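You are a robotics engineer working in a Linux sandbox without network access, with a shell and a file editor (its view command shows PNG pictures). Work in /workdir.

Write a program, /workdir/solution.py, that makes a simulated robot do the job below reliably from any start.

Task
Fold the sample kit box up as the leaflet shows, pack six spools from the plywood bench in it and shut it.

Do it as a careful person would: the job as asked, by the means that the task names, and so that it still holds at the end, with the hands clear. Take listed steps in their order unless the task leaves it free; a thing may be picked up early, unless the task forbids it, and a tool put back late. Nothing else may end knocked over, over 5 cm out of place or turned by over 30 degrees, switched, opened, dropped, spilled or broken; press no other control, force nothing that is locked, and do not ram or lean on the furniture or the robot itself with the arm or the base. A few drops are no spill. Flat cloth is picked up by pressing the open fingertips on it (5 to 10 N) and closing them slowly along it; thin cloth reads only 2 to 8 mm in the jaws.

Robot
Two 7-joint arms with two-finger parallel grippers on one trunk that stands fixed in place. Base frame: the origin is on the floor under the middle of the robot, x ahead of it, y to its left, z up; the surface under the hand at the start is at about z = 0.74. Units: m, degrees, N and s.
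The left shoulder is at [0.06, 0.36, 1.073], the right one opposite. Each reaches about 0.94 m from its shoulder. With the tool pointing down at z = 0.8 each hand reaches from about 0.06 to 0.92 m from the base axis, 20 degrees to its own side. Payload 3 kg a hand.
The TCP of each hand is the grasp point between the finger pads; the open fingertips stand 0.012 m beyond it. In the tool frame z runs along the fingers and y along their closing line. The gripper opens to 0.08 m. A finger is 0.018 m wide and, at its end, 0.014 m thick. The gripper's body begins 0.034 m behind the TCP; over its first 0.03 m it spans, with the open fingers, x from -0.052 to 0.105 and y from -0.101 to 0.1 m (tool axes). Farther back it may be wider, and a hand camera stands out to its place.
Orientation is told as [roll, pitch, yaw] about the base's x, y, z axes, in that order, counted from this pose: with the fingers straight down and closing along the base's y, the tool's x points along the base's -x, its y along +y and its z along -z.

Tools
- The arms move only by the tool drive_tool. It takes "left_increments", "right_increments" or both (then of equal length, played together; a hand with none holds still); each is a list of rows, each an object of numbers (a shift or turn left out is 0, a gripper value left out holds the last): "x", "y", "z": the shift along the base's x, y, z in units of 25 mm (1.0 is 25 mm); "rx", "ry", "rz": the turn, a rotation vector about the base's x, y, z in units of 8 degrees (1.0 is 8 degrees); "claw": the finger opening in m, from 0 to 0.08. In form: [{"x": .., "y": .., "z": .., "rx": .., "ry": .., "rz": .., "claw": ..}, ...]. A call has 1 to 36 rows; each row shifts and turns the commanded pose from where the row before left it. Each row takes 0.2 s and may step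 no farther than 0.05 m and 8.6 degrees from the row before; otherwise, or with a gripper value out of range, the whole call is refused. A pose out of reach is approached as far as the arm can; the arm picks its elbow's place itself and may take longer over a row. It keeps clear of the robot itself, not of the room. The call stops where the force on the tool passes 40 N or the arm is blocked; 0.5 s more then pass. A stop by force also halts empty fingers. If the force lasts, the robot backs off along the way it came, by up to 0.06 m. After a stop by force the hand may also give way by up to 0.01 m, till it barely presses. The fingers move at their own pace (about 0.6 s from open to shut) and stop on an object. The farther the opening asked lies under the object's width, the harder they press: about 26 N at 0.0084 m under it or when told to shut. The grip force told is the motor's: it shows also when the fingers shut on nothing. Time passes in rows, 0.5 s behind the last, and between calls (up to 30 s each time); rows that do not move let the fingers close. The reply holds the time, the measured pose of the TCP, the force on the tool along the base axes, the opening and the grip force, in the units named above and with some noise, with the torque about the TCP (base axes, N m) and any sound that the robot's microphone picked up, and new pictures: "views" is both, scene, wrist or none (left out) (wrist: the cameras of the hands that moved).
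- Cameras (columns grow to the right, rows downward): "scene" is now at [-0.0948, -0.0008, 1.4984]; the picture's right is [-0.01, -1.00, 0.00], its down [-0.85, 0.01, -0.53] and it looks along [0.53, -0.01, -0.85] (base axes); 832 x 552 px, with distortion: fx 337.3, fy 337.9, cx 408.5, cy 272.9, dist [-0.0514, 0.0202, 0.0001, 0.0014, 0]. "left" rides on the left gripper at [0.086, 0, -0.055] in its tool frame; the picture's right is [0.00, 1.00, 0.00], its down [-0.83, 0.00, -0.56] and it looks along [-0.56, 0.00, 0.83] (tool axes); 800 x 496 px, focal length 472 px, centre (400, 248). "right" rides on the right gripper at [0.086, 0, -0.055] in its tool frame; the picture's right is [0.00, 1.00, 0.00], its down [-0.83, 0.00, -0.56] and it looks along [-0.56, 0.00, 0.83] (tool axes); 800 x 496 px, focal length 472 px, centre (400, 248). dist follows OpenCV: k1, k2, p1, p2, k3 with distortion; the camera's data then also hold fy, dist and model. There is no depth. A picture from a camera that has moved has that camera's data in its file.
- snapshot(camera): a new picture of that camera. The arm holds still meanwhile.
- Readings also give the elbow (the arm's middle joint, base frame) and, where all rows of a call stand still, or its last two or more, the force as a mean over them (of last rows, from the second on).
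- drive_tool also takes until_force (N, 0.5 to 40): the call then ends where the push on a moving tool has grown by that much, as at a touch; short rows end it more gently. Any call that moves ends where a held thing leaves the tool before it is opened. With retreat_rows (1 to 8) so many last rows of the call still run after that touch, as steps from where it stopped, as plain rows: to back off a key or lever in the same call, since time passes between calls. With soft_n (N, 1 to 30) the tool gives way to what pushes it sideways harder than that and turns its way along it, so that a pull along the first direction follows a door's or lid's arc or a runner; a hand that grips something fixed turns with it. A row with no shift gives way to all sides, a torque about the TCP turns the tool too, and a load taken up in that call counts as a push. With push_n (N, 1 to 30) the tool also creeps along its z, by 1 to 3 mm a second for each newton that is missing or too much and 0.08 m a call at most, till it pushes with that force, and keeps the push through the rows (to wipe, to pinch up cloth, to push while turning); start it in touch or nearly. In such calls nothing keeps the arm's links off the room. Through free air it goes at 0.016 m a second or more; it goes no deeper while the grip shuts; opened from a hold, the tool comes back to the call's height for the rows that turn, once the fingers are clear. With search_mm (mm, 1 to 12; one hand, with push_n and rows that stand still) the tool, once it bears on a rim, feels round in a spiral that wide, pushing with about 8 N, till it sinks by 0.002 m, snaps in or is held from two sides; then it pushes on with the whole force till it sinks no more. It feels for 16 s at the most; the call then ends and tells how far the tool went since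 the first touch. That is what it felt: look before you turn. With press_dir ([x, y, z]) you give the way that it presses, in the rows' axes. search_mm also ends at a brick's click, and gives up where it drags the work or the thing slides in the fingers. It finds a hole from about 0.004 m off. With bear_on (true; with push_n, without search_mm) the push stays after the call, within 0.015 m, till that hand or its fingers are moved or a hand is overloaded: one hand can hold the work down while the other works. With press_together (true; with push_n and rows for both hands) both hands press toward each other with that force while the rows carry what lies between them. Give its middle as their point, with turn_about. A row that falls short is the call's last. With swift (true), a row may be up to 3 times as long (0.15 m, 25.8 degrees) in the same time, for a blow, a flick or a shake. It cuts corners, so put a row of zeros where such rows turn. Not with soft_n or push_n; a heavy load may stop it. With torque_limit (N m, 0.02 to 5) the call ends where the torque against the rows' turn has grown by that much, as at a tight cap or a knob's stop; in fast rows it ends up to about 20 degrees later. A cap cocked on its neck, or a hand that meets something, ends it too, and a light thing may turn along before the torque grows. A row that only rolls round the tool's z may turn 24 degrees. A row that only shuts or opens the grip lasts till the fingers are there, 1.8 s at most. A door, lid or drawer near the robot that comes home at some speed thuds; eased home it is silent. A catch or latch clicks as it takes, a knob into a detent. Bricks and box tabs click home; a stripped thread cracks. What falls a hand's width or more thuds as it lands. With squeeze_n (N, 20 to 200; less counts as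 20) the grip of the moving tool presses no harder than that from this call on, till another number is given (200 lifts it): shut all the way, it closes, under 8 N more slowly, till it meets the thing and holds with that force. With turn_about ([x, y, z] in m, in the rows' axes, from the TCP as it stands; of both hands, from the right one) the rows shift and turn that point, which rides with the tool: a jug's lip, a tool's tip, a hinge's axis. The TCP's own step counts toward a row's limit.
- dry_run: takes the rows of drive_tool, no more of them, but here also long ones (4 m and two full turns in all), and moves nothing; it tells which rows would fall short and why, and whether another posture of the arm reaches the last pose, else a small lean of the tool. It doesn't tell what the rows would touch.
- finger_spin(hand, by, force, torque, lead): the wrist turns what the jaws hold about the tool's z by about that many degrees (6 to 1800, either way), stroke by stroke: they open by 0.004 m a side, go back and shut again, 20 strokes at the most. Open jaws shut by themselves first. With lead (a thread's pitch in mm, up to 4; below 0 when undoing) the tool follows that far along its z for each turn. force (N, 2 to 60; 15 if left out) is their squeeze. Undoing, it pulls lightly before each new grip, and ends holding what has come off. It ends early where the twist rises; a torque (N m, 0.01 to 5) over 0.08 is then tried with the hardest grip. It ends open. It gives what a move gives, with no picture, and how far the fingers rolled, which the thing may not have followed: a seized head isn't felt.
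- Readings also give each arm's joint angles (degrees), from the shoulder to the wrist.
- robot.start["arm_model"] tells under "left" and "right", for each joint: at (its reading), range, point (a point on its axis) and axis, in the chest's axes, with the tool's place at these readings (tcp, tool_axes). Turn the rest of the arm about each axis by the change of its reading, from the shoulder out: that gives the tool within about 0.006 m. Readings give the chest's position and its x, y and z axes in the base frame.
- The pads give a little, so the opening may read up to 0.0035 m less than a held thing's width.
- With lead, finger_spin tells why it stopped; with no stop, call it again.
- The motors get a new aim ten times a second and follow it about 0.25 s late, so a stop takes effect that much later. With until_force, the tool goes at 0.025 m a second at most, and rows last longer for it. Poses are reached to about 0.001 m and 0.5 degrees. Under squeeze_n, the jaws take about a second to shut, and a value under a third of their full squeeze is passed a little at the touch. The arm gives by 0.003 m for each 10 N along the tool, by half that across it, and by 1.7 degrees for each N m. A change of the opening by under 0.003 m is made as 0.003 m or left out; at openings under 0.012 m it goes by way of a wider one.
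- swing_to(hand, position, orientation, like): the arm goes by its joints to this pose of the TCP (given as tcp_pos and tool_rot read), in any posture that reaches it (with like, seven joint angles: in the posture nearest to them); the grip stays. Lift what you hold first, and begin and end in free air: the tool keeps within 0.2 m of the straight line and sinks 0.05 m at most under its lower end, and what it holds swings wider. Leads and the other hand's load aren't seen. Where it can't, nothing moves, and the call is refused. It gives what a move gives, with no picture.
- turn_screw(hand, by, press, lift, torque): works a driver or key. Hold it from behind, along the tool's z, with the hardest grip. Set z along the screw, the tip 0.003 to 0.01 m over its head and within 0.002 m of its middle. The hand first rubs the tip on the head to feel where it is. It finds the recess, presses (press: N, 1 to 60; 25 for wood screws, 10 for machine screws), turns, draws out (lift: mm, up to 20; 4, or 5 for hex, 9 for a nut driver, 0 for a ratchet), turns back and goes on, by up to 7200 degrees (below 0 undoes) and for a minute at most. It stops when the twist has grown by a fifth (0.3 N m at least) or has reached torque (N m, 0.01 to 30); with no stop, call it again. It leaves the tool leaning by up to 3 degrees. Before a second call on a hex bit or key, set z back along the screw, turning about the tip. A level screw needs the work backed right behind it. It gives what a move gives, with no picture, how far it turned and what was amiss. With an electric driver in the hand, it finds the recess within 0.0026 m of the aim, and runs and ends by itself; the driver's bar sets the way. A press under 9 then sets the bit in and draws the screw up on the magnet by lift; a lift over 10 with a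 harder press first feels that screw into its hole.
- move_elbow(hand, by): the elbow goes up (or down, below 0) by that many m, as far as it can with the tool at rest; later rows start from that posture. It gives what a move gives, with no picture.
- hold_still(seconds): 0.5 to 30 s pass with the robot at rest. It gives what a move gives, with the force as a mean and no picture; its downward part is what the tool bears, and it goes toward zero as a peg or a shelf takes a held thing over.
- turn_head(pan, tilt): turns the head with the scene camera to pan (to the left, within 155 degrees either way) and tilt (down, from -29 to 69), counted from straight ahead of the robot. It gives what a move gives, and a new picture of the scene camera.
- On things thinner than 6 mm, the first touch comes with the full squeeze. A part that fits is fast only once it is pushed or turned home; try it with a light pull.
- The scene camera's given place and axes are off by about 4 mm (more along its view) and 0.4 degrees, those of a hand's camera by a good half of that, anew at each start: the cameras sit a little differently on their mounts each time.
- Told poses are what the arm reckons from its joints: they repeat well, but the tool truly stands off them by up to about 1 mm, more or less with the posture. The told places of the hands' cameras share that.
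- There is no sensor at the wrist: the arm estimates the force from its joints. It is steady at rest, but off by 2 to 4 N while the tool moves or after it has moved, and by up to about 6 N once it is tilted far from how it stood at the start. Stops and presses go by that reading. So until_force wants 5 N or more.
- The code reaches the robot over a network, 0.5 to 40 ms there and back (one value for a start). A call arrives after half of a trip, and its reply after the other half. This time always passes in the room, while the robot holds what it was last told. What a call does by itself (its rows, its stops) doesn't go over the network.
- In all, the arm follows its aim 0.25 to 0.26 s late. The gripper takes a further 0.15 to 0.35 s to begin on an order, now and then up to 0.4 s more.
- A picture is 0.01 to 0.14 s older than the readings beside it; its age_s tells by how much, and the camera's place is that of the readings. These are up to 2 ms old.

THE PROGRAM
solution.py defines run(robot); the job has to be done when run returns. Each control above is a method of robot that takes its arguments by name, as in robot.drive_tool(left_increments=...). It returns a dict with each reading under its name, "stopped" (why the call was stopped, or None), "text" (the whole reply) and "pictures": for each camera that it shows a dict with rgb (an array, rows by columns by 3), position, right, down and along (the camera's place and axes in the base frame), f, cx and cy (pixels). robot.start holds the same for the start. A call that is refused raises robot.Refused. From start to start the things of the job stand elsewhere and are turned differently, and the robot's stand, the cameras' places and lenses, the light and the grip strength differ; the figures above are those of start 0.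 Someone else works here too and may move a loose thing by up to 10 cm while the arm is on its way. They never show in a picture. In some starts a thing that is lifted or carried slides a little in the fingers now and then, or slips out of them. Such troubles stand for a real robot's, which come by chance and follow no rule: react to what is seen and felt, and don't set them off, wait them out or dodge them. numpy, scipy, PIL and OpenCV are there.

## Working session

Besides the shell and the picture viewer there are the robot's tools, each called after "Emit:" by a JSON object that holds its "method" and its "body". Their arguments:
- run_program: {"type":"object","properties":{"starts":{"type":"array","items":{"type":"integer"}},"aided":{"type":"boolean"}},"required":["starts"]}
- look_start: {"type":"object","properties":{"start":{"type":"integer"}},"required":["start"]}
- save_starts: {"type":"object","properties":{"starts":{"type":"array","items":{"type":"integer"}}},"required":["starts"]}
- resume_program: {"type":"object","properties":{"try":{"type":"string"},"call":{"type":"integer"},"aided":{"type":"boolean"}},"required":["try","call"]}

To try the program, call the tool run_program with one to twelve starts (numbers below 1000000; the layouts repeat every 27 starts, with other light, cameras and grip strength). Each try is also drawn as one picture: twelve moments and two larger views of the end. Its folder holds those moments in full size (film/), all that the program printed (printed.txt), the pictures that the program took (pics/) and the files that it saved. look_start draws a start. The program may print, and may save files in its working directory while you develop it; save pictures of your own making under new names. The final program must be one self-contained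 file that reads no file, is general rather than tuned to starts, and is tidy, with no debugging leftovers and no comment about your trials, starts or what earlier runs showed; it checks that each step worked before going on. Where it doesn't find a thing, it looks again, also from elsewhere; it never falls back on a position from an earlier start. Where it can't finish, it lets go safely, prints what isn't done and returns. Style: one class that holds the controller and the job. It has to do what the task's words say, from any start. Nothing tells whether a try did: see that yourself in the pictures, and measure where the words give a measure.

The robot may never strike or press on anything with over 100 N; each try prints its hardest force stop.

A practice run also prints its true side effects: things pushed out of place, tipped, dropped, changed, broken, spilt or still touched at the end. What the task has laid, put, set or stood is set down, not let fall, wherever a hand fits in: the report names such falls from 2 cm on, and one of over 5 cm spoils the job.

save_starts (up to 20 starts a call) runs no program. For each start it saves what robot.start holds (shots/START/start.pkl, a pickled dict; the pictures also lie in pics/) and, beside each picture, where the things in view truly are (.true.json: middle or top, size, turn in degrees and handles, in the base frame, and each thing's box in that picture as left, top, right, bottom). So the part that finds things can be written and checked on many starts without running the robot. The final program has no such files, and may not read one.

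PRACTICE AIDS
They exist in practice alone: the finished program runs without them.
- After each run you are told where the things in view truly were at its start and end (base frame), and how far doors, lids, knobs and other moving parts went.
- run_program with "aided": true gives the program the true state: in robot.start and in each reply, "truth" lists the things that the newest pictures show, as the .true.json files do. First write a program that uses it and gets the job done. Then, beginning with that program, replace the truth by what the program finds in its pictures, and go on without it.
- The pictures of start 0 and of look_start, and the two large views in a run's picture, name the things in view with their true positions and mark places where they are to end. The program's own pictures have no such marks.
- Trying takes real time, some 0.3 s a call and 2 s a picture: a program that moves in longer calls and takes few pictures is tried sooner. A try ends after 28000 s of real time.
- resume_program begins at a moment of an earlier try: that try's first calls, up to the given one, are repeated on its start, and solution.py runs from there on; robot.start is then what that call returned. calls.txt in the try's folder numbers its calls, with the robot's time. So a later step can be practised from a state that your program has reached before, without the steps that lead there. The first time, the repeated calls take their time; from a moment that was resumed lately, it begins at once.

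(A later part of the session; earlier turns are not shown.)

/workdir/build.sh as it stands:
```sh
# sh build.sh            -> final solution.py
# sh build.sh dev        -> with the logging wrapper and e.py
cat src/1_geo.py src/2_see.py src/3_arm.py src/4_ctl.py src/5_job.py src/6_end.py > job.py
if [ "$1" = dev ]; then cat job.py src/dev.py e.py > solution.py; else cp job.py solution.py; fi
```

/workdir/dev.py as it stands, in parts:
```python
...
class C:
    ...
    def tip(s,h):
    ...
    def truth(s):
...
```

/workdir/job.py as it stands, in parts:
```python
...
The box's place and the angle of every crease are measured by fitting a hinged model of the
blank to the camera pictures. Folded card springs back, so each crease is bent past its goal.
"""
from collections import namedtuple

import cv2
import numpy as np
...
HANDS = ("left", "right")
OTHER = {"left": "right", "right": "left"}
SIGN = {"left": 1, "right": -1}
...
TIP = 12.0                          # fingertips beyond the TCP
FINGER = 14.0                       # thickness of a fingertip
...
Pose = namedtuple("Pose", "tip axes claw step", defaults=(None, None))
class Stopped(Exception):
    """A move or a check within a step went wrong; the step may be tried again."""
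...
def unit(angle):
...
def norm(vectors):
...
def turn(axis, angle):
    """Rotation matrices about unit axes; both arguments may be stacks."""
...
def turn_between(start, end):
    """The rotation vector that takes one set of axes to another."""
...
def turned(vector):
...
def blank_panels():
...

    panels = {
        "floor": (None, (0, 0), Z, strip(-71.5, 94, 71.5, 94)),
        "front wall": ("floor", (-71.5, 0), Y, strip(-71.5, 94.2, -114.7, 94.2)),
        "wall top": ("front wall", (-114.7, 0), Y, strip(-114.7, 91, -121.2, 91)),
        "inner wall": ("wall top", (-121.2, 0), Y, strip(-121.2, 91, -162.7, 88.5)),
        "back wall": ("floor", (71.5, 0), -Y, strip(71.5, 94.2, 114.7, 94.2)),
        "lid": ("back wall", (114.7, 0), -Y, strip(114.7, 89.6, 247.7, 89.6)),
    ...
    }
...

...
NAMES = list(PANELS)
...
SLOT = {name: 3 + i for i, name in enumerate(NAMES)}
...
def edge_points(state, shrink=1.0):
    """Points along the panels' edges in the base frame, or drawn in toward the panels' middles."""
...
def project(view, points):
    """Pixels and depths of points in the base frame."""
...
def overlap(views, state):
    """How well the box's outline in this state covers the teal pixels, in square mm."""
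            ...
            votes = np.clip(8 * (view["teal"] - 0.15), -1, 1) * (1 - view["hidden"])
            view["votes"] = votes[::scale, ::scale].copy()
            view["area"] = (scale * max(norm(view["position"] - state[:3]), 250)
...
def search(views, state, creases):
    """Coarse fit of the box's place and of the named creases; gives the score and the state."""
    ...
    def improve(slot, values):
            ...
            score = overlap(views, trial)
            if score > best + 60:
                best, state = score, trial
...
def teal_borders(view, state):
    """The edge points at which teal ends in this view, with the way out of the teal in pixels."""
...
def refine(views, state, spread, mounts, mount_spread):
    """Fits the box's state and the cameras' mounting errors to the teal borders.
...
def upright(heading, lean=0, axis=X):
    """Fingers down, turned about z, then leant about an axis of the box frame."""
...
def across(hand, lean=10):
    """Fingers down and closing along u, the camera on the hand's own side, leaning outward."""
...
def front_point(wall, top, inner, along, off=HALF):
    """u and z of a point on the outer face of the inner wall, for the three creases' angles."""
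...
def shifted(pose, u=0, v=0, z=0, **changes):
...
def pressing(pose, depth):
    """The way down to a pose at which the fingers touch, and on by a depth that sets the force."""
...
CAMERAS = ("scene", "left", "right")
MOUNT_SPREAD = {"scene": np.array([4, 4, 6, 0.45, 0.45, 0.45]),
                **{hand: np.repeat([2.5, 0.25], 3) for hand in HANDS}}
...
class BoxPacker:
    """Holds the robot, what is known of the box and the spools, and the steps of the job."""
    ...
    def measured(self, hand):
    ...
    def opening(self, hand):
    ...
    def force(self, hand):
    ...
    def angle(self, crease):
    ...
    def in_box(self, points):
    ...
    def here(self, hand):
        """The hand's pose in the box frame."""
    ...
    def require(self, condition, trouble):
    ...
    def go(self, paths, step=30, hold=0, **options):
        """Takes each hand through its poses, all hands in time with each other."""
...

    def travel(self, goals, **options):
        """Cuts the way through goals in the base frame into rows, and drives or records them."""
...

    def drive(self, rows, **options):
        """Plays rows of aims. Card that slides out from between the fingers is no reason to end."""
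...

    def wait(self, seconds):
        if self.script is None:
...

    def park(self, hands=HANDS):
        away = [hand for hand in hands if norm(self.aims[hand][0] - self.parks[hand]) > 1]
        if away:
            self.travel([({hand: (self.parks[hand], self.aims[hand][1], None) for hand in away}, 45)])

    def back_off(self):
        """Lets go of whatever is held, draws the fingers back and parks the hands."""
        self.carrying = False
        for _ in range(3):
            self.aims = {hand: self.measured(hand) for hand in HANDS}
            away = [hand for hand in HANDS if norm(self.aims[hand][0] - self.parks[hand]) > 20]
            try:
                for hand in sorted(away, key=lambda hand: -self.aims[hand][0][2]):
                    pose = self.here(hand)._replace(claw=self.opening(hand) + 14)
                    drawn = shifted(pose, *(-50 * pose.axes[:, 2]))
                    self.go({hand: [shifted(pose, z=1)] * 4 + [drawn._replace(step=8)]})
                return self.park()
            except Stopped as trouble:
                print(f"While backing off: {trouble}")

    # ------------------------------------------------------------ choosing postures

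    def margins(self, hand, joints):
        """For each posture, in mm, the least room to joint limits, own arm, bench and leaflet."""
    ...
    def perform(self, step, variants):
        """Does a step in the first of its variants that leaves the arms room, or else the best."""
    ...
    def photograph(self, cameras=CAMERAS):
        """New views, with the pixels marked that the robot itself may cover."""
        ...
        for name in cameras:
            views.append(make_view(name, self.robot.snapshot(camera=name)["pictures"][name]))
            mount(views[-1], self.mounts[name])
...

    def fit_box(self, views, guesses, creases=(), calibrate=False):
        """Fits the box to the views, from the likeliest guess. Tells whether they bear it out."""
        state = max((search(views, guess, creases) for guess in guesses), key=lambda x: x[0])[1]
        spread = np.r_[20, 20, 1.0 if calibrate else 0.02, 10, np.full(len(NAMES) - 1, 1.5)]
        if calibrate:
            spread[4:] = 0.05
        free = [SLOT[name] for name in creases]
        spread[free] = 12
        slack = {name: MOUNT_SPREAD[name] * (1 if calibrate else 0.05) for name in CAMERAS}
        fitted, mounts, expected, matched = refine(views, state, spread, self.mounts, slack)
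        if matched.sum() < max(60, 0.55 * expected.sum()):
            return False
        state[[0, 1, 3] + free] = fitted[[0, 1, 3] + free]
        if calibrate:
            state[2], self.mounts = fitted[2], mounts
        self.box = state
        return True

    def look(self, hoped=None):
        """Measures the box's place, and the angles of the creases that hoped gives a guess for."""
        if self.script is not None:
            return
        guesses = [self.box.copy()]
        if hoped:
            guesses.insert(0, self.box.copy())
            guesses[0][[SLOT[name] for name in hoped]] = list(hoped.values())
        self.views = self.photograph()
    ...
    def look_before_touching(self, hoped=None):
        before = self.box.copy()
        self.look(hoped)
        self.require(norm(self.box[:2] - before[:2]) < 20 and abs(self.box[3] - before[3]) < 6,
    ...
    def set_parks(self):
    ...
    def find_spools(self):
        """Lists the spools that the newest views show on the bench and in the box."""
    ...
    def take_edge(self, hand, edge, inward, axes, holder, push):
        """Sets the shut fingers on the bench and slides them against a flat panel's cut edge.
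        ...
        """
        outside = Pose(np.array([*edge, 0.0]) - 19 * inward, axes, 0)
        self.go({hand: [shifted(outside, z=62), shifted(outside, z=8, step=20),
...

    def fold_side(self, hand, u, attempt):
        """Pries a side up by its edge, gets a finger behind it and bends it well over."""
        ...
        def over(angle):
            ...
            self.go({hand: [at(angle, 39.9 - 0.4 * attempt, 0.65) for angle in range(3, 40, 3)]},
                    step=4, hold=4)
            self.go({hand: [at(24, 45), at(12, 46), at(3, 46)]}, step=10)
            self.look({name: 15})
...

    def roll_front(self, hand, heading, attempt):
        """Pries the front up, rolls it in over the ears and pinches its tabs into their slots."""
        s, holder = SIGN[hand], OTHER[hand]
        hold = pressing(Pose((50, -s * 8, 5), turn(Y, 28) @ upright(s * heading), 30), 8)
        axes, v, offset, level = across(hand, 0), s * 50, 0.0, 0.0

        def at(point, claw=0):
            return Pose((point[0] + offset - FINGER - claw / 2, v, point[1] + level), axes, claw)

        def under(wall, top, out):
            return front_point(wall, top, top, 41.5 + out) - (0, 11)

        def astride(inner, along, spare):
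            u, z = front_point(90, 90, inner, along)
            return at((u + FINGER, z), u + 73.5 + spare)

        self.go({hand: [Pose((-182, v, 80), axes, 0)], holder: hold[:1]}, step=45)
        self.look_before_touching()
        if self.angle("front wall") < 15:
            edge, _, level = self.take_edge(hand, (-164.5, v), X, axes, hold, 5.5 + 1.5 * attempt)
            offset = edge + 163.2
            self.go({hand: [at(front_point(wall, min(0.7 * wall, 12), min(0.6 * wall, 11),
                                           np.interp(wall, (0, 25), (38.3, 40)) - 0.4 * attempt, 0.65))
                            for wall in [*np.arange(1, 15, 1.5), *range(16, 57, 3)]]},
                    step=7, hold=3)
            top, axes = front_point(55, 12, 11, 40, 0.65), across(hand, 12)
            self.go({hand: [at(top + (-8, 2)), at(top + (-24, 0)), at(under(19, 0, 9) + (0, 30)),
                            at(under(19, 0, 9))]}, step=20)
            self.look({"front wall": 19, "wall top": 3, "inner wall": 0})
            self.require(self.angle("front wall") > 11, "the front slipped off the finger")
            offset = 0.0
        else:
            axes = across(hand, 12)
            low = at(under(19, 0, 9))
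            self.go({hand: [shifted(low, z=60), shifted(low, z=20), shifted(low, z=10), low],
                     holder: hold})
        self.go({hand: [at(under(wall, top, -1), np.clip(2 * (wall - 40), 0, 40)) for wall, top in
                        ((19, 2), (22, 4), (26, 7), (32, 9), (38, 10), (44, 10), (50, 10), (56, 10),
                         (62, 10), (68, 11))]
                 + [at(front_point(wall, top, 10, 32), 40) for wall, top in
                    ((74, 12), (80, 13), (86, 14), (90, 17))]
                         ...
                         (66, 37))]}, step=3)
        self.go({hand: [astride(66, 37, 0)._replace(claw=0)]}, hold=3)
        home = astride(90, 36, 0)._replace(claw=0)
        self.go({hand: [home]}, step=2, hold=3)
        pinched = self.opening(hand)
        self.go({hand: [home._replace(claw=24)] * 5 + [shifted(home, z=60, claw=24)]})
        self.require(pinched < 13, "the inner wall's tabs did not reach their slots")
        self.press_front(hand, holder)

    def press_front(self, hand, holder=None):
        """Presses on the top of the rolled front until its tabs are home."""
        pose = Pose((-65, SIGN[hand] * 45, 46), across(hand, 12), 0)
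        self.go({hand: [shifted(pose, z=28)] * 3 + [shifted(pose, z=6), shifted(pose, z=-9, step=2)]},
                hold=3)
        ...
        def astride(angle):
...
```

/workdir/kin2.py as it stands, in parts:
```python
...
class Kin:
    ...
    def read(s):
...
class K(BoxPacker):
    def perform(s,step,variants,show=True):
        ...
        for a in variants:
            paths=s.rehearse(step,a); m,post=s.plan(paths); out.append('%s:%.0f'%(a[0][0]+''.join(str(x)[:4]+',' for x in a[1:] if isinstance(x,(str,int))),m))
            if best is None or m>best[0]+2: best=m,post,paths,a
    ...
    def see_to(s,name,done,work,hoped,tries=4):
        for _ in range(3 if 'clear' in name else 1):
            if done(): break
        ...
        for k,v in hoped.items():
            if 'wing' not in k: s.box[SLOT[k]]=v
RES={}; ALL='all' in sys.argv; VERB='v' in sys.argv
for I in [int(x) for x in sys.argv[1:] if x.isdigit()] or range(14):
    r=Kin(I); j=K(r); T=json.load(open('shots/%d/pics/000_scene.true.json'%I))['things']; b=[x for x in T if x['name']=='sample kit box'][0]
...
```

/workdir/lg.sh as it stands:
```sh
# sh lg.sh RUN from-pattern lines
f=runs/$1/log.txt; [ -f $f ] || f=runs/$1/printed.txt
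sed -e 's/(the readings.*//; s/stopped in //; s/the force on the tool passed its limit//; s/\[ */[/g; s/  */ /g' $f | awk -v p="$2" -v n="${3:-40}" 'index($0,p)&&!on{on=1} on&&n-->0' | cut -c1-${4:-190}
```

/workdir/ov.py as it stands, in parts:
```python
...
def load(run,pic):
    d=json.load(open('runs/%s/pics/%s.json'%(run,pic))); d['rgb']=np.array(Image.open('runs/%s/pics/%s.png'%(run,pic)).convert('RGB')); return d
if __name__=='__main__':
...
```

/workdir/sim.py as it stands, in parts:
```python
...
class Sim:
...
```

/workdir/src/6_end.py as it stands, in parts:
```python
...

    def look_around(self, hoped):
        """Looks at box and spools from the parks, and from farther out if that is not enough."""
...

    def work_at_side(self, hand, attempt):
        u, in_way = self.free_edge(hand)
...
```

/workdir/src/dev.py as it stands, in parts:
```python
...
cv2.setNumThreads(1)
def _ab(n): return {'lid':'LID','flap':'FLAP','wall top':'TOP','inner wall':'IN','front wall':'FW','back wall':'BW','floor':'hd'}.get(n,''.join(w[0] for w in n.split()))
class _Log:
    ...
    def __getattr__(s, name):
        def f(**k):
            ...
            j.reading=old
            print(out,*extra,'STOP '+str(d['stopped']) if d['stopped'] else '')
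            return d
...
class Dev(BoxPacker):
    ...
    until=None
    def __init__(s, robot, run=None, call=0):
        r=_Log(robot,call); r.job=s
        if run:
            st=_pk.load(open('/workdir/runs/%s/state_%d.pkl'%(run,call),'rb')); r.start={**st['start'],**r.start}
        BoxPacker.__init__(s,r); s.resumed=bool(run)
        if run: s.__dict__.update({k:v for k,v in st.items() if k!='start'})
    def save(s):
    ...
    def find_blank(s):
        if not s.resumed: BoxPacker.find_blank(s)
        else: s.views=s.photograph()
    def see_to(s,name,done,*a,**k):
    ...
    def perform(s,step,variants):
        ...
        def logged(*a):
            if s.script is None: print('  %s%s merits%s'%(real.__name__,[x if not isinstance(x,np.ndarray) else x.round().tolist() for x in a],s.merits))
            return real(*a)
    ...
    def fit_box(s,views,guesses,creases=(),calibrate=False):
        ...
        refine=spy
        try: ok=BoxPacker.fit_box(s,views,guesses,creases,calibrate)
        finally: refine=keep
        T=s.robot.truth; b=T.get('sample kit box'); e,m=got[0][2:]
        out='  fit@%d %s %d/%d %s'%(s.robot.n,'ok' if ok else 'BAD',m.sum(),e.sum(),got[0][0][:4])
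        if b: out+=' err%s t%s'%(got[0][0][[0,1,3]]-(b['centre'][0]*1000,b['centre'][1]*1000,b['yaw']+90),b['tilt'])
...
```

View /workdir/tmp/a.png

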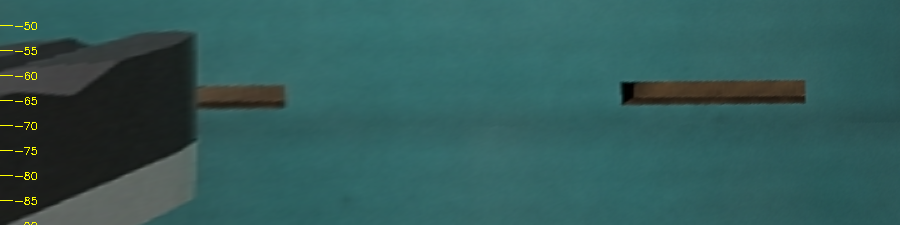

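```bash
cd /workdir && cat > dv.py <<'E'
"helpers: views of a dev run at a call number, with the robot masked as the program does"
import sys,json,pickle,glob,os,re
from job import *
from PIL import Image
np.set_printoptions(suppress=True,linewidth=220,precision=1)
def ab(n): return {'lid':'LID','flap':'FLAP','wall top':'TOP','inner wall':'IN','front wall':'FW','back wall':'BW','floor':'hd'}.get(n,''.join(w[0] for w in n.split()))
class Replay:
    class Refused(Exception): pass
    def __init__(s,run):
        s.run=run; s.L=pickle.load(open('runs/%s/log.pkl'%run,'rb')); s.by={x[0]:x for x in s.L}
        s.states={int(re.findall(r'state_(\d+)',f)[0]):f for f in glob.glob('runs/%s/state_*.pkl'%run)}
        s.start=pickle.load(open(s.states[min(s.states)],'rb'))['start']
        pics=sorted((f[:-4] for f in os.listdir('runs/%s/pics'%run) if f.endswith('png') and not f.startswith('000')),key=lambda f:int(f.split('_')[0]))
        snaps=[x[0] for x in s.L if x[1]=='snapshot']; s.pic=dict(zip(snaps,pics[-len(snaps):]))
    def snapshot(s,camera):
        n=next(k for k in s.todo if s.by[k][2]['camera']==camera); f='runs/%s/pics/%s'%(s.run,s.pic[n]); assert camera in f
        d=json.load(open(f+'.json')); d['rgb']=np.array(Image.open(f+'.png').convert('RGB')); return {'pictures':{camera:d}}
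    def job(s,call,state=None):
        "job as it stood at the group of snapshots that ends at call"
        j=BoxPacker(s); k=state or max(k for k in s.states if k<=max(call-1,min(s.states))); st=pickle.load(open(s.states[k],'rb')); j.__dict__.update({a:b for a,b in st.items() if a!='start'})
        s.todo=[]; n=call
        while n in s.by and s.by[n][1]=='snapshot': s.todo.append(n); n-=1
        j.reading=s.by[n][3] if n in s.by else s.start
        s.truth={}
        for k in s.todo:
            T=s.by[k][3].get('truth') or []; s.truth.update({x['name']:x for x in T})
        return j
    def cams(s): return [s.by[k][2]['camera'] for k in s.todo[::-1]]
def draw(v,state,crop=None,k=1,hidden=True):
    im=np.clip(v['colours'],0,255).astype(np.uint8).copy()
    if hidden: im[v['hidden']>0]=im[v['hidden']>0]//2+np.array([60,0,0],np.uint8)
    im=cv2.resize(im,None,fx=k,fy=k,interpolation=cv2.INTER_CUBIC)
    if state is not None:
        ch,_=teal_borders(v,state); P=project(v,edge_points(state)[ch])[0]
        for p in P: cv2.circle(im,tuple(((p+0.5)*k-0.5).round().astype(int).tolist()),1,(255,255,0),-1)
    if crop: im=im[crop[1]*k:crop[3]*k,crop[0]*k:crop[2]*k]
    return im
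def show(ims,W=1400):
    H=max(i.shape[0] for i in ims); im=np.concatenate([np.pad(i,((0,H-i.shape[0]),(0,4),(0,0))) for i in ims],1)
    if im.shape[1]>W: im=cv2.resize(im,None,fx=W/im.shape[1],fy=W/im.shape[1],interpolation=cv2.INTER_AREA)
    Image.fromarray(im).save('tmp/a.png')
E
python3 - <<'E'
from dv import *
r=Replay('044_start0'); j=r.job(70,70); V=j.photograph(); st=j.box.copy(); st[SLOT['left front ear']]=-13
for a in range(-20,101,10):
    s2=st.copy(); s2[SLOT['left front ear']]=a; print(a,[int(overlap([v],s2)-overlap([v],st)) for v in V],end='; ')
show([draw(V[0],st,(330,170,510,350),3),draw(V[1],st)[::2,::2],draw(V[2],st)[::2,::2]])
E
```

```text
-20 [-130, 0, 104]; -10 [175, 0, -89]; 0 [466, 0, -253]; 10 [627, 0, -313]; 20 [627, 0, -313]; 30 [627, 0, -268]; 40 [627, 0, -208]; 50 [627, 0, -163]; 60 [627, 0, -178]; 70 [627, 0, -193]; 80 [627, 0, -223]; 90 [627, 0, -306]; 100 [627, 0, -425]; 
```

View /workdir/tmp/a.png

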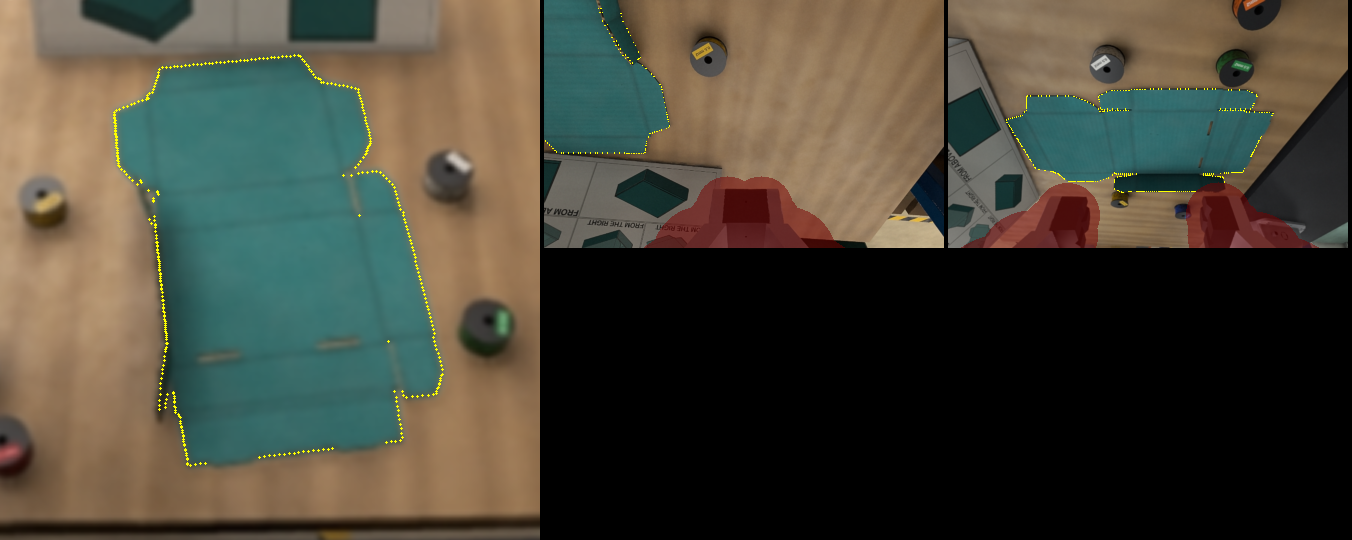

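```bash
cd /workdir
cat > ed.py <<'E'
def sub(f,a,b):
    f='src/'+[x for x in __import__('os').listdir('src') if x.startswith(f)][0]
    s=open(f).read(); assert s.count(a)==1,(f,a,s.count(a)); open(f,'w').write(s.replace(a,b))
def between(f,a,b,new):
    "replace from the start of a up to (not including) b"
    f='src/'+[x for x in __import__('os').listdir('src') if x.startswith(f)][0]
    s=open(f).read(); assert s.count(a)==1,(f,a,s.count(a)); i=s.index(a); k=s.index(b,i+1) if b else len(s); open(f,'w').write(s[:i]+new+s[k:])
E
python3 - <<'E'
from ed import *
between('4','    def drive(self, rows','    def wait(','''    def drive(self, rows, on_bench=False, **options):
        """Plays rows of aims.

        It goes on after a stop that is no mishap: card sliding out from between the fingers, or
        a jolt while the fingertips are meant to touch the bench.
        """
        resumed = 0
        while rows:
            batch, rows = rows[:36], rows[36:]
            increments = {f"{hand}_increments": [] for hand in batch[0]}
            for row in batch:
                for hand, (tcp, axes, claw) in row.items():
                    change = np.r_[(tcp - self.aims[hand][0]) / 25,
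                                   turn_between(self.aims[hand][1], axes) / 8]
                    increment = dict(zip(("x", "y", "z", "rx", "ry", "rz"), change.tolist()))
                    if claw is not None:
                        increment["claw"] = float(np.clip(claw, 0, 80)) / 1000
                    increments[f"{hand}_increments"].append(increment)
                    self.aims[hand] = tcp, axes
            self.reading = self.robot.drive_tool(**increments, **options)
            why = self.reading["stopped"]
            if not why:
                if any(norm(self.measured(hand)[0] - self.aims[hand][0]) > 20 for hand in HANDS):
                    self.aims = {hand: self.measured(hand) for hand in HANDS}
                    raise Stopped("a pose was out of reach")
                continue
            goal = {hand: (*aim, None) for hand, aim in self.aims.items()}
            self.aims = {hand: self.measured(hand) for hand in HANDS}
            slid_out = "left the tool" in why
            if "until_force" in options and not slid_out:
                return
            if not (slid_out or on_bench) or self.carrying or resumed == 3 or "row " not in why:
                raise Stopped(why)
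            resumed += 1
            done = int(why.split("row ")[1].split()[0])
            goal.update(batch[done - 1])
            if max(norm(goal[hand][0] - self.aims[hand][0]) for hand in HANDS) > 25:
                raise Stopped(why)
            rows = self.rows_to([(goal, 0.8 if on_bench else 2)]) + batch[done:] + rows

''')
between('4','    def travel(self, goals','    def drive(','''    def rows_to(self, goals):
        """Cuts the way through goals in the base frame, each with its step, into rows of aims."""
        rows, aims = [], dict(self.aims)
        for goal, step in goals:
            ways = {hand: (tcp - aims[hand][0], turn_between(aims[hand][1], axes))
                    for hand, (tcp, axes, _) in goal.items()}
            count = int(max(np.ceil(max(norm(shift) / step, norm(spin) / 8, 1) - 1e-6)
                            for shift, spin in ways.values()))
            rows += [{hand: (aims[hand][0] + shift * k / count,
                             turned(spin * k / count) @ aims[hand][1], goal[hand][2])
                      for hand, (shift, spin) in ways.items()} for k in range(1, count + 1)]
            aims.update({hand: aim[:2] for hand, aim in goal.items()})
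        return rows

    def travel(self, goals, **options):
        """Drives through the goals, or only records them while a step is being rehearsed."""
        if self.script is None:
            self.drive(self.rows_to(goals), **options)
            return
        for hand, (_, axes, _) in goals[0][0].items():
            if self.aims[hand] is None:
                self.aims[hand] = self.parks[hand], axes
                self.script.insert(0, {hand: (*self.aims[hand], None)})
        self.script += self.rows_to([(goal, 30) for goal, _ in goals])
        self.aims.update({hand: aim[:2] for hand, aim in goals[-1][0].items()})

''')
between('4','    def park(self','    # ------------------------------------------------------------ choosing','''    def park(self, hands=HANDS):
        away = [hand for hand in hands if norm(self.aims[hand][0] - self.parks[hand]) > 1]
        if away:
            goal = {hand: (self.parks[hand], self.aims[hand][1], None) for hand in away}
            self.travel([(goal, 45)])

    def back_off(self):
        """Lets go of whatever is held, draws the fingers back and parks the hands."""
        self.carrying = False
        for _ in range(3):
            away = [hand for hand in HANDS if norm(self.aims[hand][0] - self.parks[hand]) > 20]
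            try:
                for hand in sorted(away, key=lambda hand: -self.aims[hand][0][2]):
                    eased = shifted(self.here(hand), z=2)
                    opened = eased._replace(claw=self.opening(hand) + 10)
                    drawn = shifted(opened, *(-50 * eased.axes[:, 2]), step=8)
                    self.go({hand: [eased] * 3 + [opened] * 4 + [drawn]})
                self.park()
                return
            except Stopped as trouble:
                print(f"While backing off: {trouble}")

''')
between('4','    def fit_box(self','    def look(self','''    def fit_box(self, views, guesses, creases=(), calibrate=False):
        """Fits the box and the named creases to the views; tells whether they bear a fit out.

        Each guess is tried as it is and then after a scan of the creases, until one fits well.
        """
        free = [SLOT[name] for name in creases]
        spread = np.r_[20, 20, 1.0 if calibrate else 0.02, 10,
                       np.full(len(NAMES) - 1, 0.05 if calibrate else 1.5)]
        spread[free] = 12
        slack = {name: MOUNT_SPREAD[name] * (1 if calibrate else 0.05) for name in CAMERAS}
        fits, panels = [], [NAMES.index(name) for name in creases]
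        for scanned, guess in product([(), creases] if creases else [()], guesses):
            fits.append(refine(views, search(views, guess, scanned)[1], spread, self.mounts, slack))
            expected, matched = fits[-1][2:]
            if (matched.sum() > 0.8 * expected.sum()
                    and (matched[panels] > 0.7 * expected[panels] + 8).all()):
                break
        fitted, mounts, expected, matched = max(fits, key=lambda fit: (2 * fit[3] - fit[2]).sum())
        if matched.sum() < max(60, 0.55 * expected.sum()):
            return False
        self.box[[0, 1, 3] + free] = fitted[[0, 1, 3] + free]
        if calibrate:
            self.box[2], self.mounts = fitted[2], mounts
        return True

''')
sub('1','from collections import namedtuple\n','from collections import namedtuple\nfrom itertools import product\n')
sub('2','''            view["votes"] = votes[::scale, ::scale].copy()''','''            view["votes"] = votes[::scale, ::scale] * (0.4 if view["name"] == "scene" else 1)''')
sub('2','''            if score > best + 60:''','''            if score > best + 30:''')
between('5','        outside = Pose(np.array([*edge','    def fold_side','''        outside = Pose(np.array([*edge, 0.0]) - (FINGER + 2.5) * inward, axes, 0)
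        self.go({hand: [shifted(outside, z=62), shifted(outside, z=9, step=20),
                        shifted(outside, z=3.5, step=1.5), shifted(outside, z=-2, step=0.6)],
                 OTHER[hand]: holder}, on_bench=True)
        if self.script is not None:
            return np.array([*edge, 0.0])
        level = self.here(hand).tip[2] - 0.3
        self.require(abs(level) < 3, "the fingers did not reach the bench")
        outside = shifted(outside, z=level)
        self.go({hand: [outside]})
        idle, advance = self.force(hand) @ inward, 4.0
        while advance < 13:
            self.go({hand: [shifted(outside, *(advance * inward))]}, step=0.6, on_bench=True)
            felt = idle - self.force(hand) @ inward
            if felt > push:
                reached = (self.here(hand).tip - outside.tip) @ inward
                return outside.tip + (reached + FINGER) * inward - 0.7 * Z
            advance += min((push + 2.5 - felt) / 3.3, 2)
        raise Stopped("the card's edge was not felt")

''')
between('5','        self.go({hand: [astride(66, 37, 0)._replace(claw=0)]}, hold=3)','    def press_front','''        self.go({hand: [astride(66, 37, 0)._replace(claw=0)]}, hold=3)
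        home = astride(90, 36, 0)._replace(claw=0)
        self.go({hand: [home]}, step=2, hold=3)
        self.require(self.opening(hand) < 13, "the inner wall's tabs did not reach their slots")
        # The pinch takes the tabs past their slots; the inner finger lets them creep back.
        home = shifted(home, u=self.here(hand).tip[0] - home.tip[0] - 3)
        self.go({hand: [home] * 2 + [home._replace(claw=15)] * 4
                 + [shifted(home, u=5, z=-1, claw=15, step=0.4), shifted(home, u=2, claw=24)]
                 + [shifted(home, u=2, claw=24)] * 2 + [shifted(home, u=2, z=60, claw=24)]})
        self.press_front(hand, holder)

''')
between('6','    def look_around(self','    def work_at_side','''    def face_box(self, outward):
        """Turns both hands' cameras toward the box from the parks, or from beside them."""
        self.go({hand: [Pose(self.in_box(self.parks[hand] + outward * SIGN[hand] * Y - TIP * Z),
                             across(hand, 8), 80)] for hand in HANDS}, step=45)
        self.look(self.hoped)

    def look_around(self, hoped):
        """Looks at the box and the spools, from other places too if they are not all seen."""
        self.hoped = hoped
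        for outward in (0, 70, -50):
            try:
                self.perform(self.face_box, [(outward,)])
                self.find_spools()
                if len(self.spools) >= 6 or self.angle("lid") > 30:
                    break
            except (Stopped, self.robot.Refused) as trouble:
                print(f"While looking: {trouble}")
        self.set_parks()
        self.park()

''')
E
grep -n "hoped" src/6_end.py | head; grep -n "def face_box" -B14 src/6_end.py | head -30
```

```text
162:    def see_to(self, name, done, work, hoped, tries=4):
163:        """Works at a step until the pictures show it done. hoped guesses the angles it leaves."""
172:            self.look_around(hoped)
180:        self.look(self.hoped)
182:    def look_around(self, hoped):
184:        self.hoped = hoped
204:        """The job in the leaflet's order: name, test of the result, work, angles hoped for."""
162-    def see_to(self, name, done, work, hoped, tries=4):
163-        """Works at a step until the pictures show it done. hoped guesses the angles it leaves."""
164-        for attempt in range(tries):
165-            if done():
166-                return
167-            try:
168-                work(attempt)
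169-            except (Stopped, self.robot.Refused) as trouble:
170-                print(f"{name}: {trouble}")
171-                self.back_off()
172-            self.look_around(hoped)
173-        if not done():
174-            raise Failed(name)
175-
176:    def face_box(self, outward):
```

```bash
cd /workdir && python3 - <<'E'
from ed import *
sub('6','def face_box(self, outward):','def face_box(self, outward, hoped):')
sub('6','self.look(self.hoped)','self.look(hoped)')
sub('6','        self.hoped = hoped\n','')
sub('6','[(outward,)]','[(outward, hoped)]')
between('5','    def roll_front(self','    def press_front','''    def roll_front(self, hand, heading, attempt):
        """Stands the front wall up, rolls it in over the ears and sets its tabs in their slots."""
        s, holder = SIGN[hand], OTHER[hand]
        hold = pressing(Pose((50, -s * 8, 5), turn(Y, 28) @ upright(s * heading), 30), 8)

        def astride(inner, along, spare):
            u, z = front_point(90, 90, inner, along)
            claw = u + 73.5 + spare
            return Pose((u - claw / 2, s * 50, z), across(hand, 12), claw)

        if self.angle("wall top") + self.angle("inner wall") < 50:
            self.raise_front(hand, hold, attempt)
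            self.go({hand: [astride(0, 28, 3), astride(10, 30, 3)]}, step=3)
        else:
            self.raise_rolled_front(hand, hold)
        self.go({hand: [astride(inner, along, 3) for inner, along in
                        ((20, 32), (30, 34), (40, 35), (50, 36), (60, 37), (66, 37))]}, step=3)
        self.go({hand: [astride(66, 37, 0)._replace(claw=0)]}, hold=3)
        home = astride(90, 36, 0)._replace(claw=0)
        self.go({hand: [home]}, step=2, hold=3)
        self.require(self.opening(hand) < 13, "the inner wall's tabs did not reach their slots")
        # The pinch takes the tabs past their slots; the inner finger lets them creep back.
        home = shifted(home, u=self.here(hand).tip[0] - home.tip[0] - 3)
        free = shifted(home, u=2, claw=24)
        self.go({hand: [home] * 2 + [home._replace(claw=15)] * 4
                 + [shifted(home, u=5, z=-1, claw=15, step=0.4)] + [free] * 3
                 + [shifted(free, z=60)]})
        self.press_front(hand, holder)

    def raise_front(self, hand, hold, attempt):
        """Pries the flat front up by its edge, then pushes it upright and its upper part over."""
        v, holder = SIGN[hand] * 50, OTHER[hand]

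        def at(point, claw=0, lean=12):
            return Pose((point[0] - FINGER - claw / 2, v, point[1]), across(hand, lean), claw)

        def under(wall, top, out):
            return front_point(wall, top, top, 41.5 + out) - (0, 11)

        low = at(under(19, 0, 9))
        self.go({hand: [Pose((-182, v, 80), across(hand, 0), 0)], holder: hold[:1]}, step=45)
        self.look_before_touching()
        if self.angle("front wall") < 12:
            edge, _, level = self.take_edge(hand, (-164.5, v), X, across(hand, 0), hold,
                                            5.5 + 1.5 * attempt)
            path = [front_point(wall, min(0.7 * wall, 12), min(0.6 * wall, 11),
                                np.interp(wall, (0, 25), (38.3, 40)) - 0.4 * attempt, 0.65)
                    + (edge + 163.2, level) for wall in [*np.arange(1, 15, 1.5), *range(16, 57, 3)]]
            self.go({hand: [at(point, lean=0) for point in path]}, step=7, hold=3, on_bench=True)
            self.go({hand: [at(path[-1] + (-8, 0)), at(path[-1] + (-24, -2)), shifted(low, z=30),
                            low]}, step=20)
            self.look({"front wall": 21})
            self.require(self.angle("front wall") > 11, "the front slipped off the finger")
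        else:
            self.go({hand: [shifted(low, z=60), shifted(low, z=20), shifted(low, z=10), low],
                     holder: hold})
        self.go({hand: [at(under(wall, top, -1), np.clip(2 * (wall - 40), 0, 40)) for wall, top in
                        ((19, 2), (22, 4), (26, 7), (32, 9), (38, 10), (44, 10), (50, 10), (56, 10),
                         (62, 10), (68, 11))]
                 + [at(front_point(wall, top, 10, 32), 40) for wall, top in
                    ((74, 12), (80, 13), (86, 14), (90, 17))]
                 + [at(front_point(90, top, 14, along), 40) for top, along in
                    ((24, 32), (32, 33), (40, 34), (50, 35), (60, 36), (68, 37), (76, 38))]}, step=7)

    def raise_rolled_front(self, hand, hold):
        """Pushes a front that has sprung back upright, and gets the other finger on top of it."""
        def at(wall, claw, pitch):
            u, z = np.array([-74, -9]) + 43.2 * unit(180 - wall) + unit(pitch) * claw / 2
            return Pose((u, SIGN[hand] * 50, z), turn(Y, -pitch) @ across(hand, 12), claw)

        wall = min(self.angle("front wall"), 80) - 14
        start = shifted(at(wall, 80, 10), u=-4)
        self.go({hand: [shifted(start, z=70)], OTHER[hand]: hold[:1]}, step=45)
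        self.look_before_touching()
        self.go({hand: [shifted(start, z=60), shifted(start, z=20), shifted(start, z=10), start],
                 OTHER[hand]: hold})
        self.go({hand: [at(angle, 80, 10) for angle in np.linspace(wall, 90, 8)]
                 + [at(90, claw, 20) for claw in (80, 80, 72, 64, 56, 48, 42, 42)]
                 + [at(90, 42, pitch) for pitch in (15, 10, 5)]}, step=5)

''')
sub('5','''                    step=4, hold=4)
            self.go({hand: [at(24''','''                    step=4, hold=4, on_bench=True)
            self.go({hand: [at(24''')
# dev: log to file, short stdout
sub('dev','''def _ab(n)''','''import builtins as _b
_F=None
def print(*a):
    global _F
    if _F is None: _F=open('log.txt','w')
    _b.print(*a,file=_F,flush=True); t=' '.join(map(str,a))
    if not t.startswith((' ','==')) and not t[0].isdigit(): _b.print(t.split('(the readings')[0][:150])
def _ab(n)''')
sub('dev','''        ok=BoxPacker''' if False else '''        T=s.robot.truth; b=T.get('sample kit box'); e,m=got[0][2:]''','''        n_=len(got); got=[max(got,key=lambda f:(2*f[3]-f[2]).sum())]
        T=s.robot.truth; b=T.get('sample kit box'); e,m=got[0][2:]''')
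sub('dev',"""'ok' if ok else 'BAD',m.sum()""","""('ok' if ok else 'BAD')+'*'*(n_-1),m.sum()""")
sub('dev',"""            if s.script is None: print(""","""            if s.script is None and (real.__name__!='face_box' or s.merits[0]<12): print(""")
sub('dev',"""            print(out,*extra,""","""            if name=='swing_to' and not d['stopped'] and abs(np.array(d[k['hand']+'_joint angles'])-k['like']).max()<6 and not extra: return d
            print(out,*extra,""")
E
cat > e.py <<'E'
def run(robot):
    j=Dev(robot,'044_start3',152); j.until='wing'; j.run()
E
sh build.sh dev; ls runs/044_start3/*.pkl; sed -n 150,154p runs/044_start3/calls.txt
```

```text
runs/044_start3/log.pkl
runs/044_start3/state_110.pkl
runs/044_start3/state_17.pkl
runs/044_start3/state_184.pkl
runs/044_start3/state_43.pkl
runs/044_start3/state_68.pkl
runs/044_start3/state_89.pkl
150 258.6 s snapshot
151 258.6 s snapshot
152 258.7 s snapshot
153 260.8 s drive_tool
154 262.1 s swing_to
```

```bash
cd /workdir && python3 - <<'E'
from ed import *
sub('dev','''    def __init__(s, robot, run=None, call=0):''','''    def __init__(s, robot, run=None, call=0, hoped=None):''')
sub('dev','''            st=_pk.load(open('/workdir/runs/%s/state_%d.pkl'%(run,call),'rb')); r.start''','''            k=max(k for k in [int(f[6:-4]) for f in _os.listdir('/workdir/runs/'+run) if f.startswith('state_')] if k<=call)
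            st=_pk.load(open('/workdir/runs/%s/state_%d.pkl'%(run,k),'rb')); r.start''')
sub('dev','''        if run: s.__dict__.update({k:v for k,v in st.items() if k!='start'})''','''        if run: s.__dict__.update({a:v for a,v in st.items() if a!='start' and (a!='aims' or k==call)})
        s.hoped=hoped''')
sub('dev','''        else: s.views=s.photograph()''','''        elif s.hoped: s.look_around(s.hoped)
        else: s.views=s.photograph()''')
E
cat > e.py <<'E'
def run(robot):
    Dev(robot).run()
E
python3 - <<'E'
s=open('/workdir/kin2.py').read()
s=s.replace("""            if 'wing' not in k: s.box[SLOT[k]]=v
""","""            if 'wing' not in k: s.box[SLOT[k]]=v
        if did: s.perform(s.face_box,[(0,{})])
""").replace("        for _ in range(3 if","        did=not done()\n        for _ in range(3 if").replace("a[0][0]+''.join","str(a[0])[0]+''.join")
open('/workdir/kin2.py','w').write(s)
E
sh build.sh dev; export OMP_NUM_THREADS=1 && (python3 kin2.py 0 1 2 3 4 5 6 > tmp/ka.txt 2>&1 & python3 kin2.py 7 8 9 10 11 12 13 > tmp/kb.txt 2>&1; wait); cat tmp/ka.txt tmp/kb.txt | grep -v "^    [1][0-9] "| sed -E 's/^(.{50}).*( [0-9.]+s \|.*)$/\1...\2/' | cut -c1-200
```

```text
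== fold_side 14 [15. 15. 15. 15. 15. 15. 15. 15. 15. 15. 15. 15. 15. 15.]
== face_box 112 [ 6.  7. 16. 25. 25. 25. 25. 25. 25. 25. 25. 25. 25. 25.]
     6 #4 0:6 0.1s | l side 26 @0% d31 | r reach 30 @0% d76 | arms 402 @0% 9/11
     7 #5 0:7 0.1s | l reach 30 @0% d84 | r side 26 @0% d33 | arms 388 @0% 6/11
== fold_ears 14 [15. 16. 19. 20. 22. 25. 25. 25. 25. 25. 25. 25. 25. 25.]
== roll_front 7 [ 2.  8. 18. 18. 18. 18. 18.]
     2 #0 r0,0,:2 l0,0,:-3 1.2s | l reach 30 @85% d98 | r q4 21 @14% d28 | arms 2 @77% 7/10
     8 #2 r0,0,:8 l0,0,:-14 1.2s | l q2 26 @44% d96 | r q4 20 @15% d67 | arms 8 @66% 6/6
== raise_back 7 [14. 25. 25. 25. 25. 25. 25.]
== fold_wing 14 [-2. 15. 16. 16. 18. 25. 25. 25. 25. 25. 25. 25. 25. 25.]
    -2 #5 l0,:-2 0.4s | l reach 30 @95% d117 | r side -2 @0% d104 | arms 73 @59% 10/9
== fold_flap 7 [-9. -7. -2. 25. 25. 25. 25.]
    -9 #0 rleft,:-9 0.7s | l reach 30 @98% d97 | r q3 -9 @22% d112 | arms 37 @64% 11/9
    -7 #4 rleft,:-7 0.8s | l side 8 @1% d108 | r q3 -7 @22% d100 | arms 37 @64% 11/9
    -2 #5 rleft,:-2 0.6s | l reach 30 @82% d89 | r side -2 @0% d115 | arms 37 @64% 11/9
== move_spool 42 [-35. -25.  -5.   0.   2.  10.  13.  13.  15.  18.  21.  21.  22.  23.]
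   -35 #0 r-45,-45,:-35 r-30,-45,:-36 r135,135,:-3... 3.3s | l reach 30 @15% d34 | r q4 19 @15% d110 | arms 2 @0% 5/5
   -25 #4 r45,45,:-38 r30,45,:-39 r-45,-45,:-38 r-... 6.0s | l reach 27 @87% d35 | r side -23 @36% d61 | arms -25 @32% 9/10
    -5 #5 l-45,-45,:-7 l-60,-45,:-5 l-135,-135,:-5... 4.6s | l own -5 @37% d45 | r reach 30 @13% d29 | arms 126 @71% 6/10
     0 #0 r45,45,:-13 r30,45,:-18 r-45,-45,:-6 r-3... 5.0s | l reach 30 @35% d39 | r reach 30 @75% d30 | arms 0 @37% 9/10
     2 #6 l-90,-135,:2 l-90,45,:2 r-90,45,:-81 r-9... 1.5s | l own 2 @42% d89 | r reach 30 @2% d40 | arms 156 @64% 6/6
== shut_lid 7 [12. 12. 12. 12. 12. 12. 12.]
== fold_side 14 [15. 15. 15. 15. 15. 15. 15. 15. 15. 15. 15. 15. 15. 15.]
== face_box 112 [22. 23. 25. 25. 25. 25. 25. 25. 25. 25. 25. 25. 25. 25.]
== fold_ears 14 [ 3. 23. 25. 25. 25. 25. 25. 25. 25. 25. 25. 25. 25. 25.]
     3 #11 rlid,0,0,:-16 rlid,10,0,:3 rfron,0,0,:-... 2.8s | l reach 30 @2% d3 | r q4 3 @54% d73 | arms 40 @30% 9/10
== roll_front 7 [ 7.  7. 10. 13. 18. 18. 18.]
     7 #11 r0,0,:-25 l0,0,:7 1.1s | l reach 27 @14% d6 | r reach 30 @98% d108 | arms 7 @77% 10/7
     7 #9 r0,0,:7 l0,0,:6 1.2s | l reach 30 @16% d60 | r q4 7 @42% d61 | arms 15 @65% 6/6
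== raise_back 7 [25. 25. 25. 25. 25. 25. 25.]
== fold_wing 14 [-6. -0.  9. 12. 20. 25. 25. 25. 25. 25. 25. 25. 25. 25.]
    -6 #9 l0,:-6 0.5s | l reach 29 @97% d131 | r side -6 @0% d113 | arms 73 @59% 10/9
    -0 #10 l0,:-0 0.4s | l side 22 @0% d104 | r q3 -0 @31% d99 | arms 73 @59% 10/9
     9 #13 r0,:9 0.4s | l q3 9 @31% d103 | r reach 26 @97% d125 | arms 67 @59% 7/10
== fold_flap 7 [-21.  -0.   9.  20.  23.  25.  25.]
   -21 #9 rleft,:-21 0.7s | l side 20 @0% d138 | r q3 -21 @22% d83 | arms 37 @64% 11/9
    -0 #10 rleft,:-0 0.5s | l side 26 @0% d94 | r q3 -0 @22% d103 | arms 37 @64% 11/9
     9 #13 lrigh,:9 0.5s | l q3 9 @22% d93 | r side 28 @7% d129 | arms 37 @64% 9/11
== move_spool 42 [-41. -26.  -7.  -3.  -2.  12.  13.  14.  14.  18.  19.  20.  20.  23.]
   -41 #10 r-45,-45,:-44 r-30,-45,:-45 r135,135,:-... 3.5s | l reach 30 @16% d30 | r own -41 @20% d32 | arms 134 @62% 10/6
   -26 #9 r-45,-45,:-46 r-30,-45,:-47 r135,135,:-4... 3.4s | l reach 28 @46% d35 | r reach 30 @98% d37 | arms -26 @46% 9/10
    -7 #11 r45,45,:-20 r30,45,:-20 r-45,-45,:-20 r... 5.6s | l reach 30 @35% d41 | r reach 30 @98% d50 | arms -7 @37% 9/10
    -3 #10 r-45,-45,:-10 r-30,-45,:-3 l-45,-45,:-8... 1.8s | l reach 30 @12% d29 | r q3 -3 @22% d99 | arms 185 @60% 10/6
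    -2 #12 l-45,-45,:-19 l-60,-45,:-18 l-135,-135,... 5.7s | l reach 30 @98% d35 | r reach 30 @84% d42 | arms -2 @37% 10/9
== shut_lid 7 [12. 12. 12. 12. 12. 12. 12.]
```

```bash
cd /workdir && python3 - <<'E'
from PIL import Image
import numpy as np
ims=[np.array(Image.open('shots/%d/pics/000_scene.png'%i).convert('RGB').resize((416,276))) for i in range(1,13)]
Image.fromarray(np.concatenate([np.concatenate(ims[r*3:r*3+3],1) for r in range(4)])).save('tmp/a.png')
E
```

```text
(no output)
```

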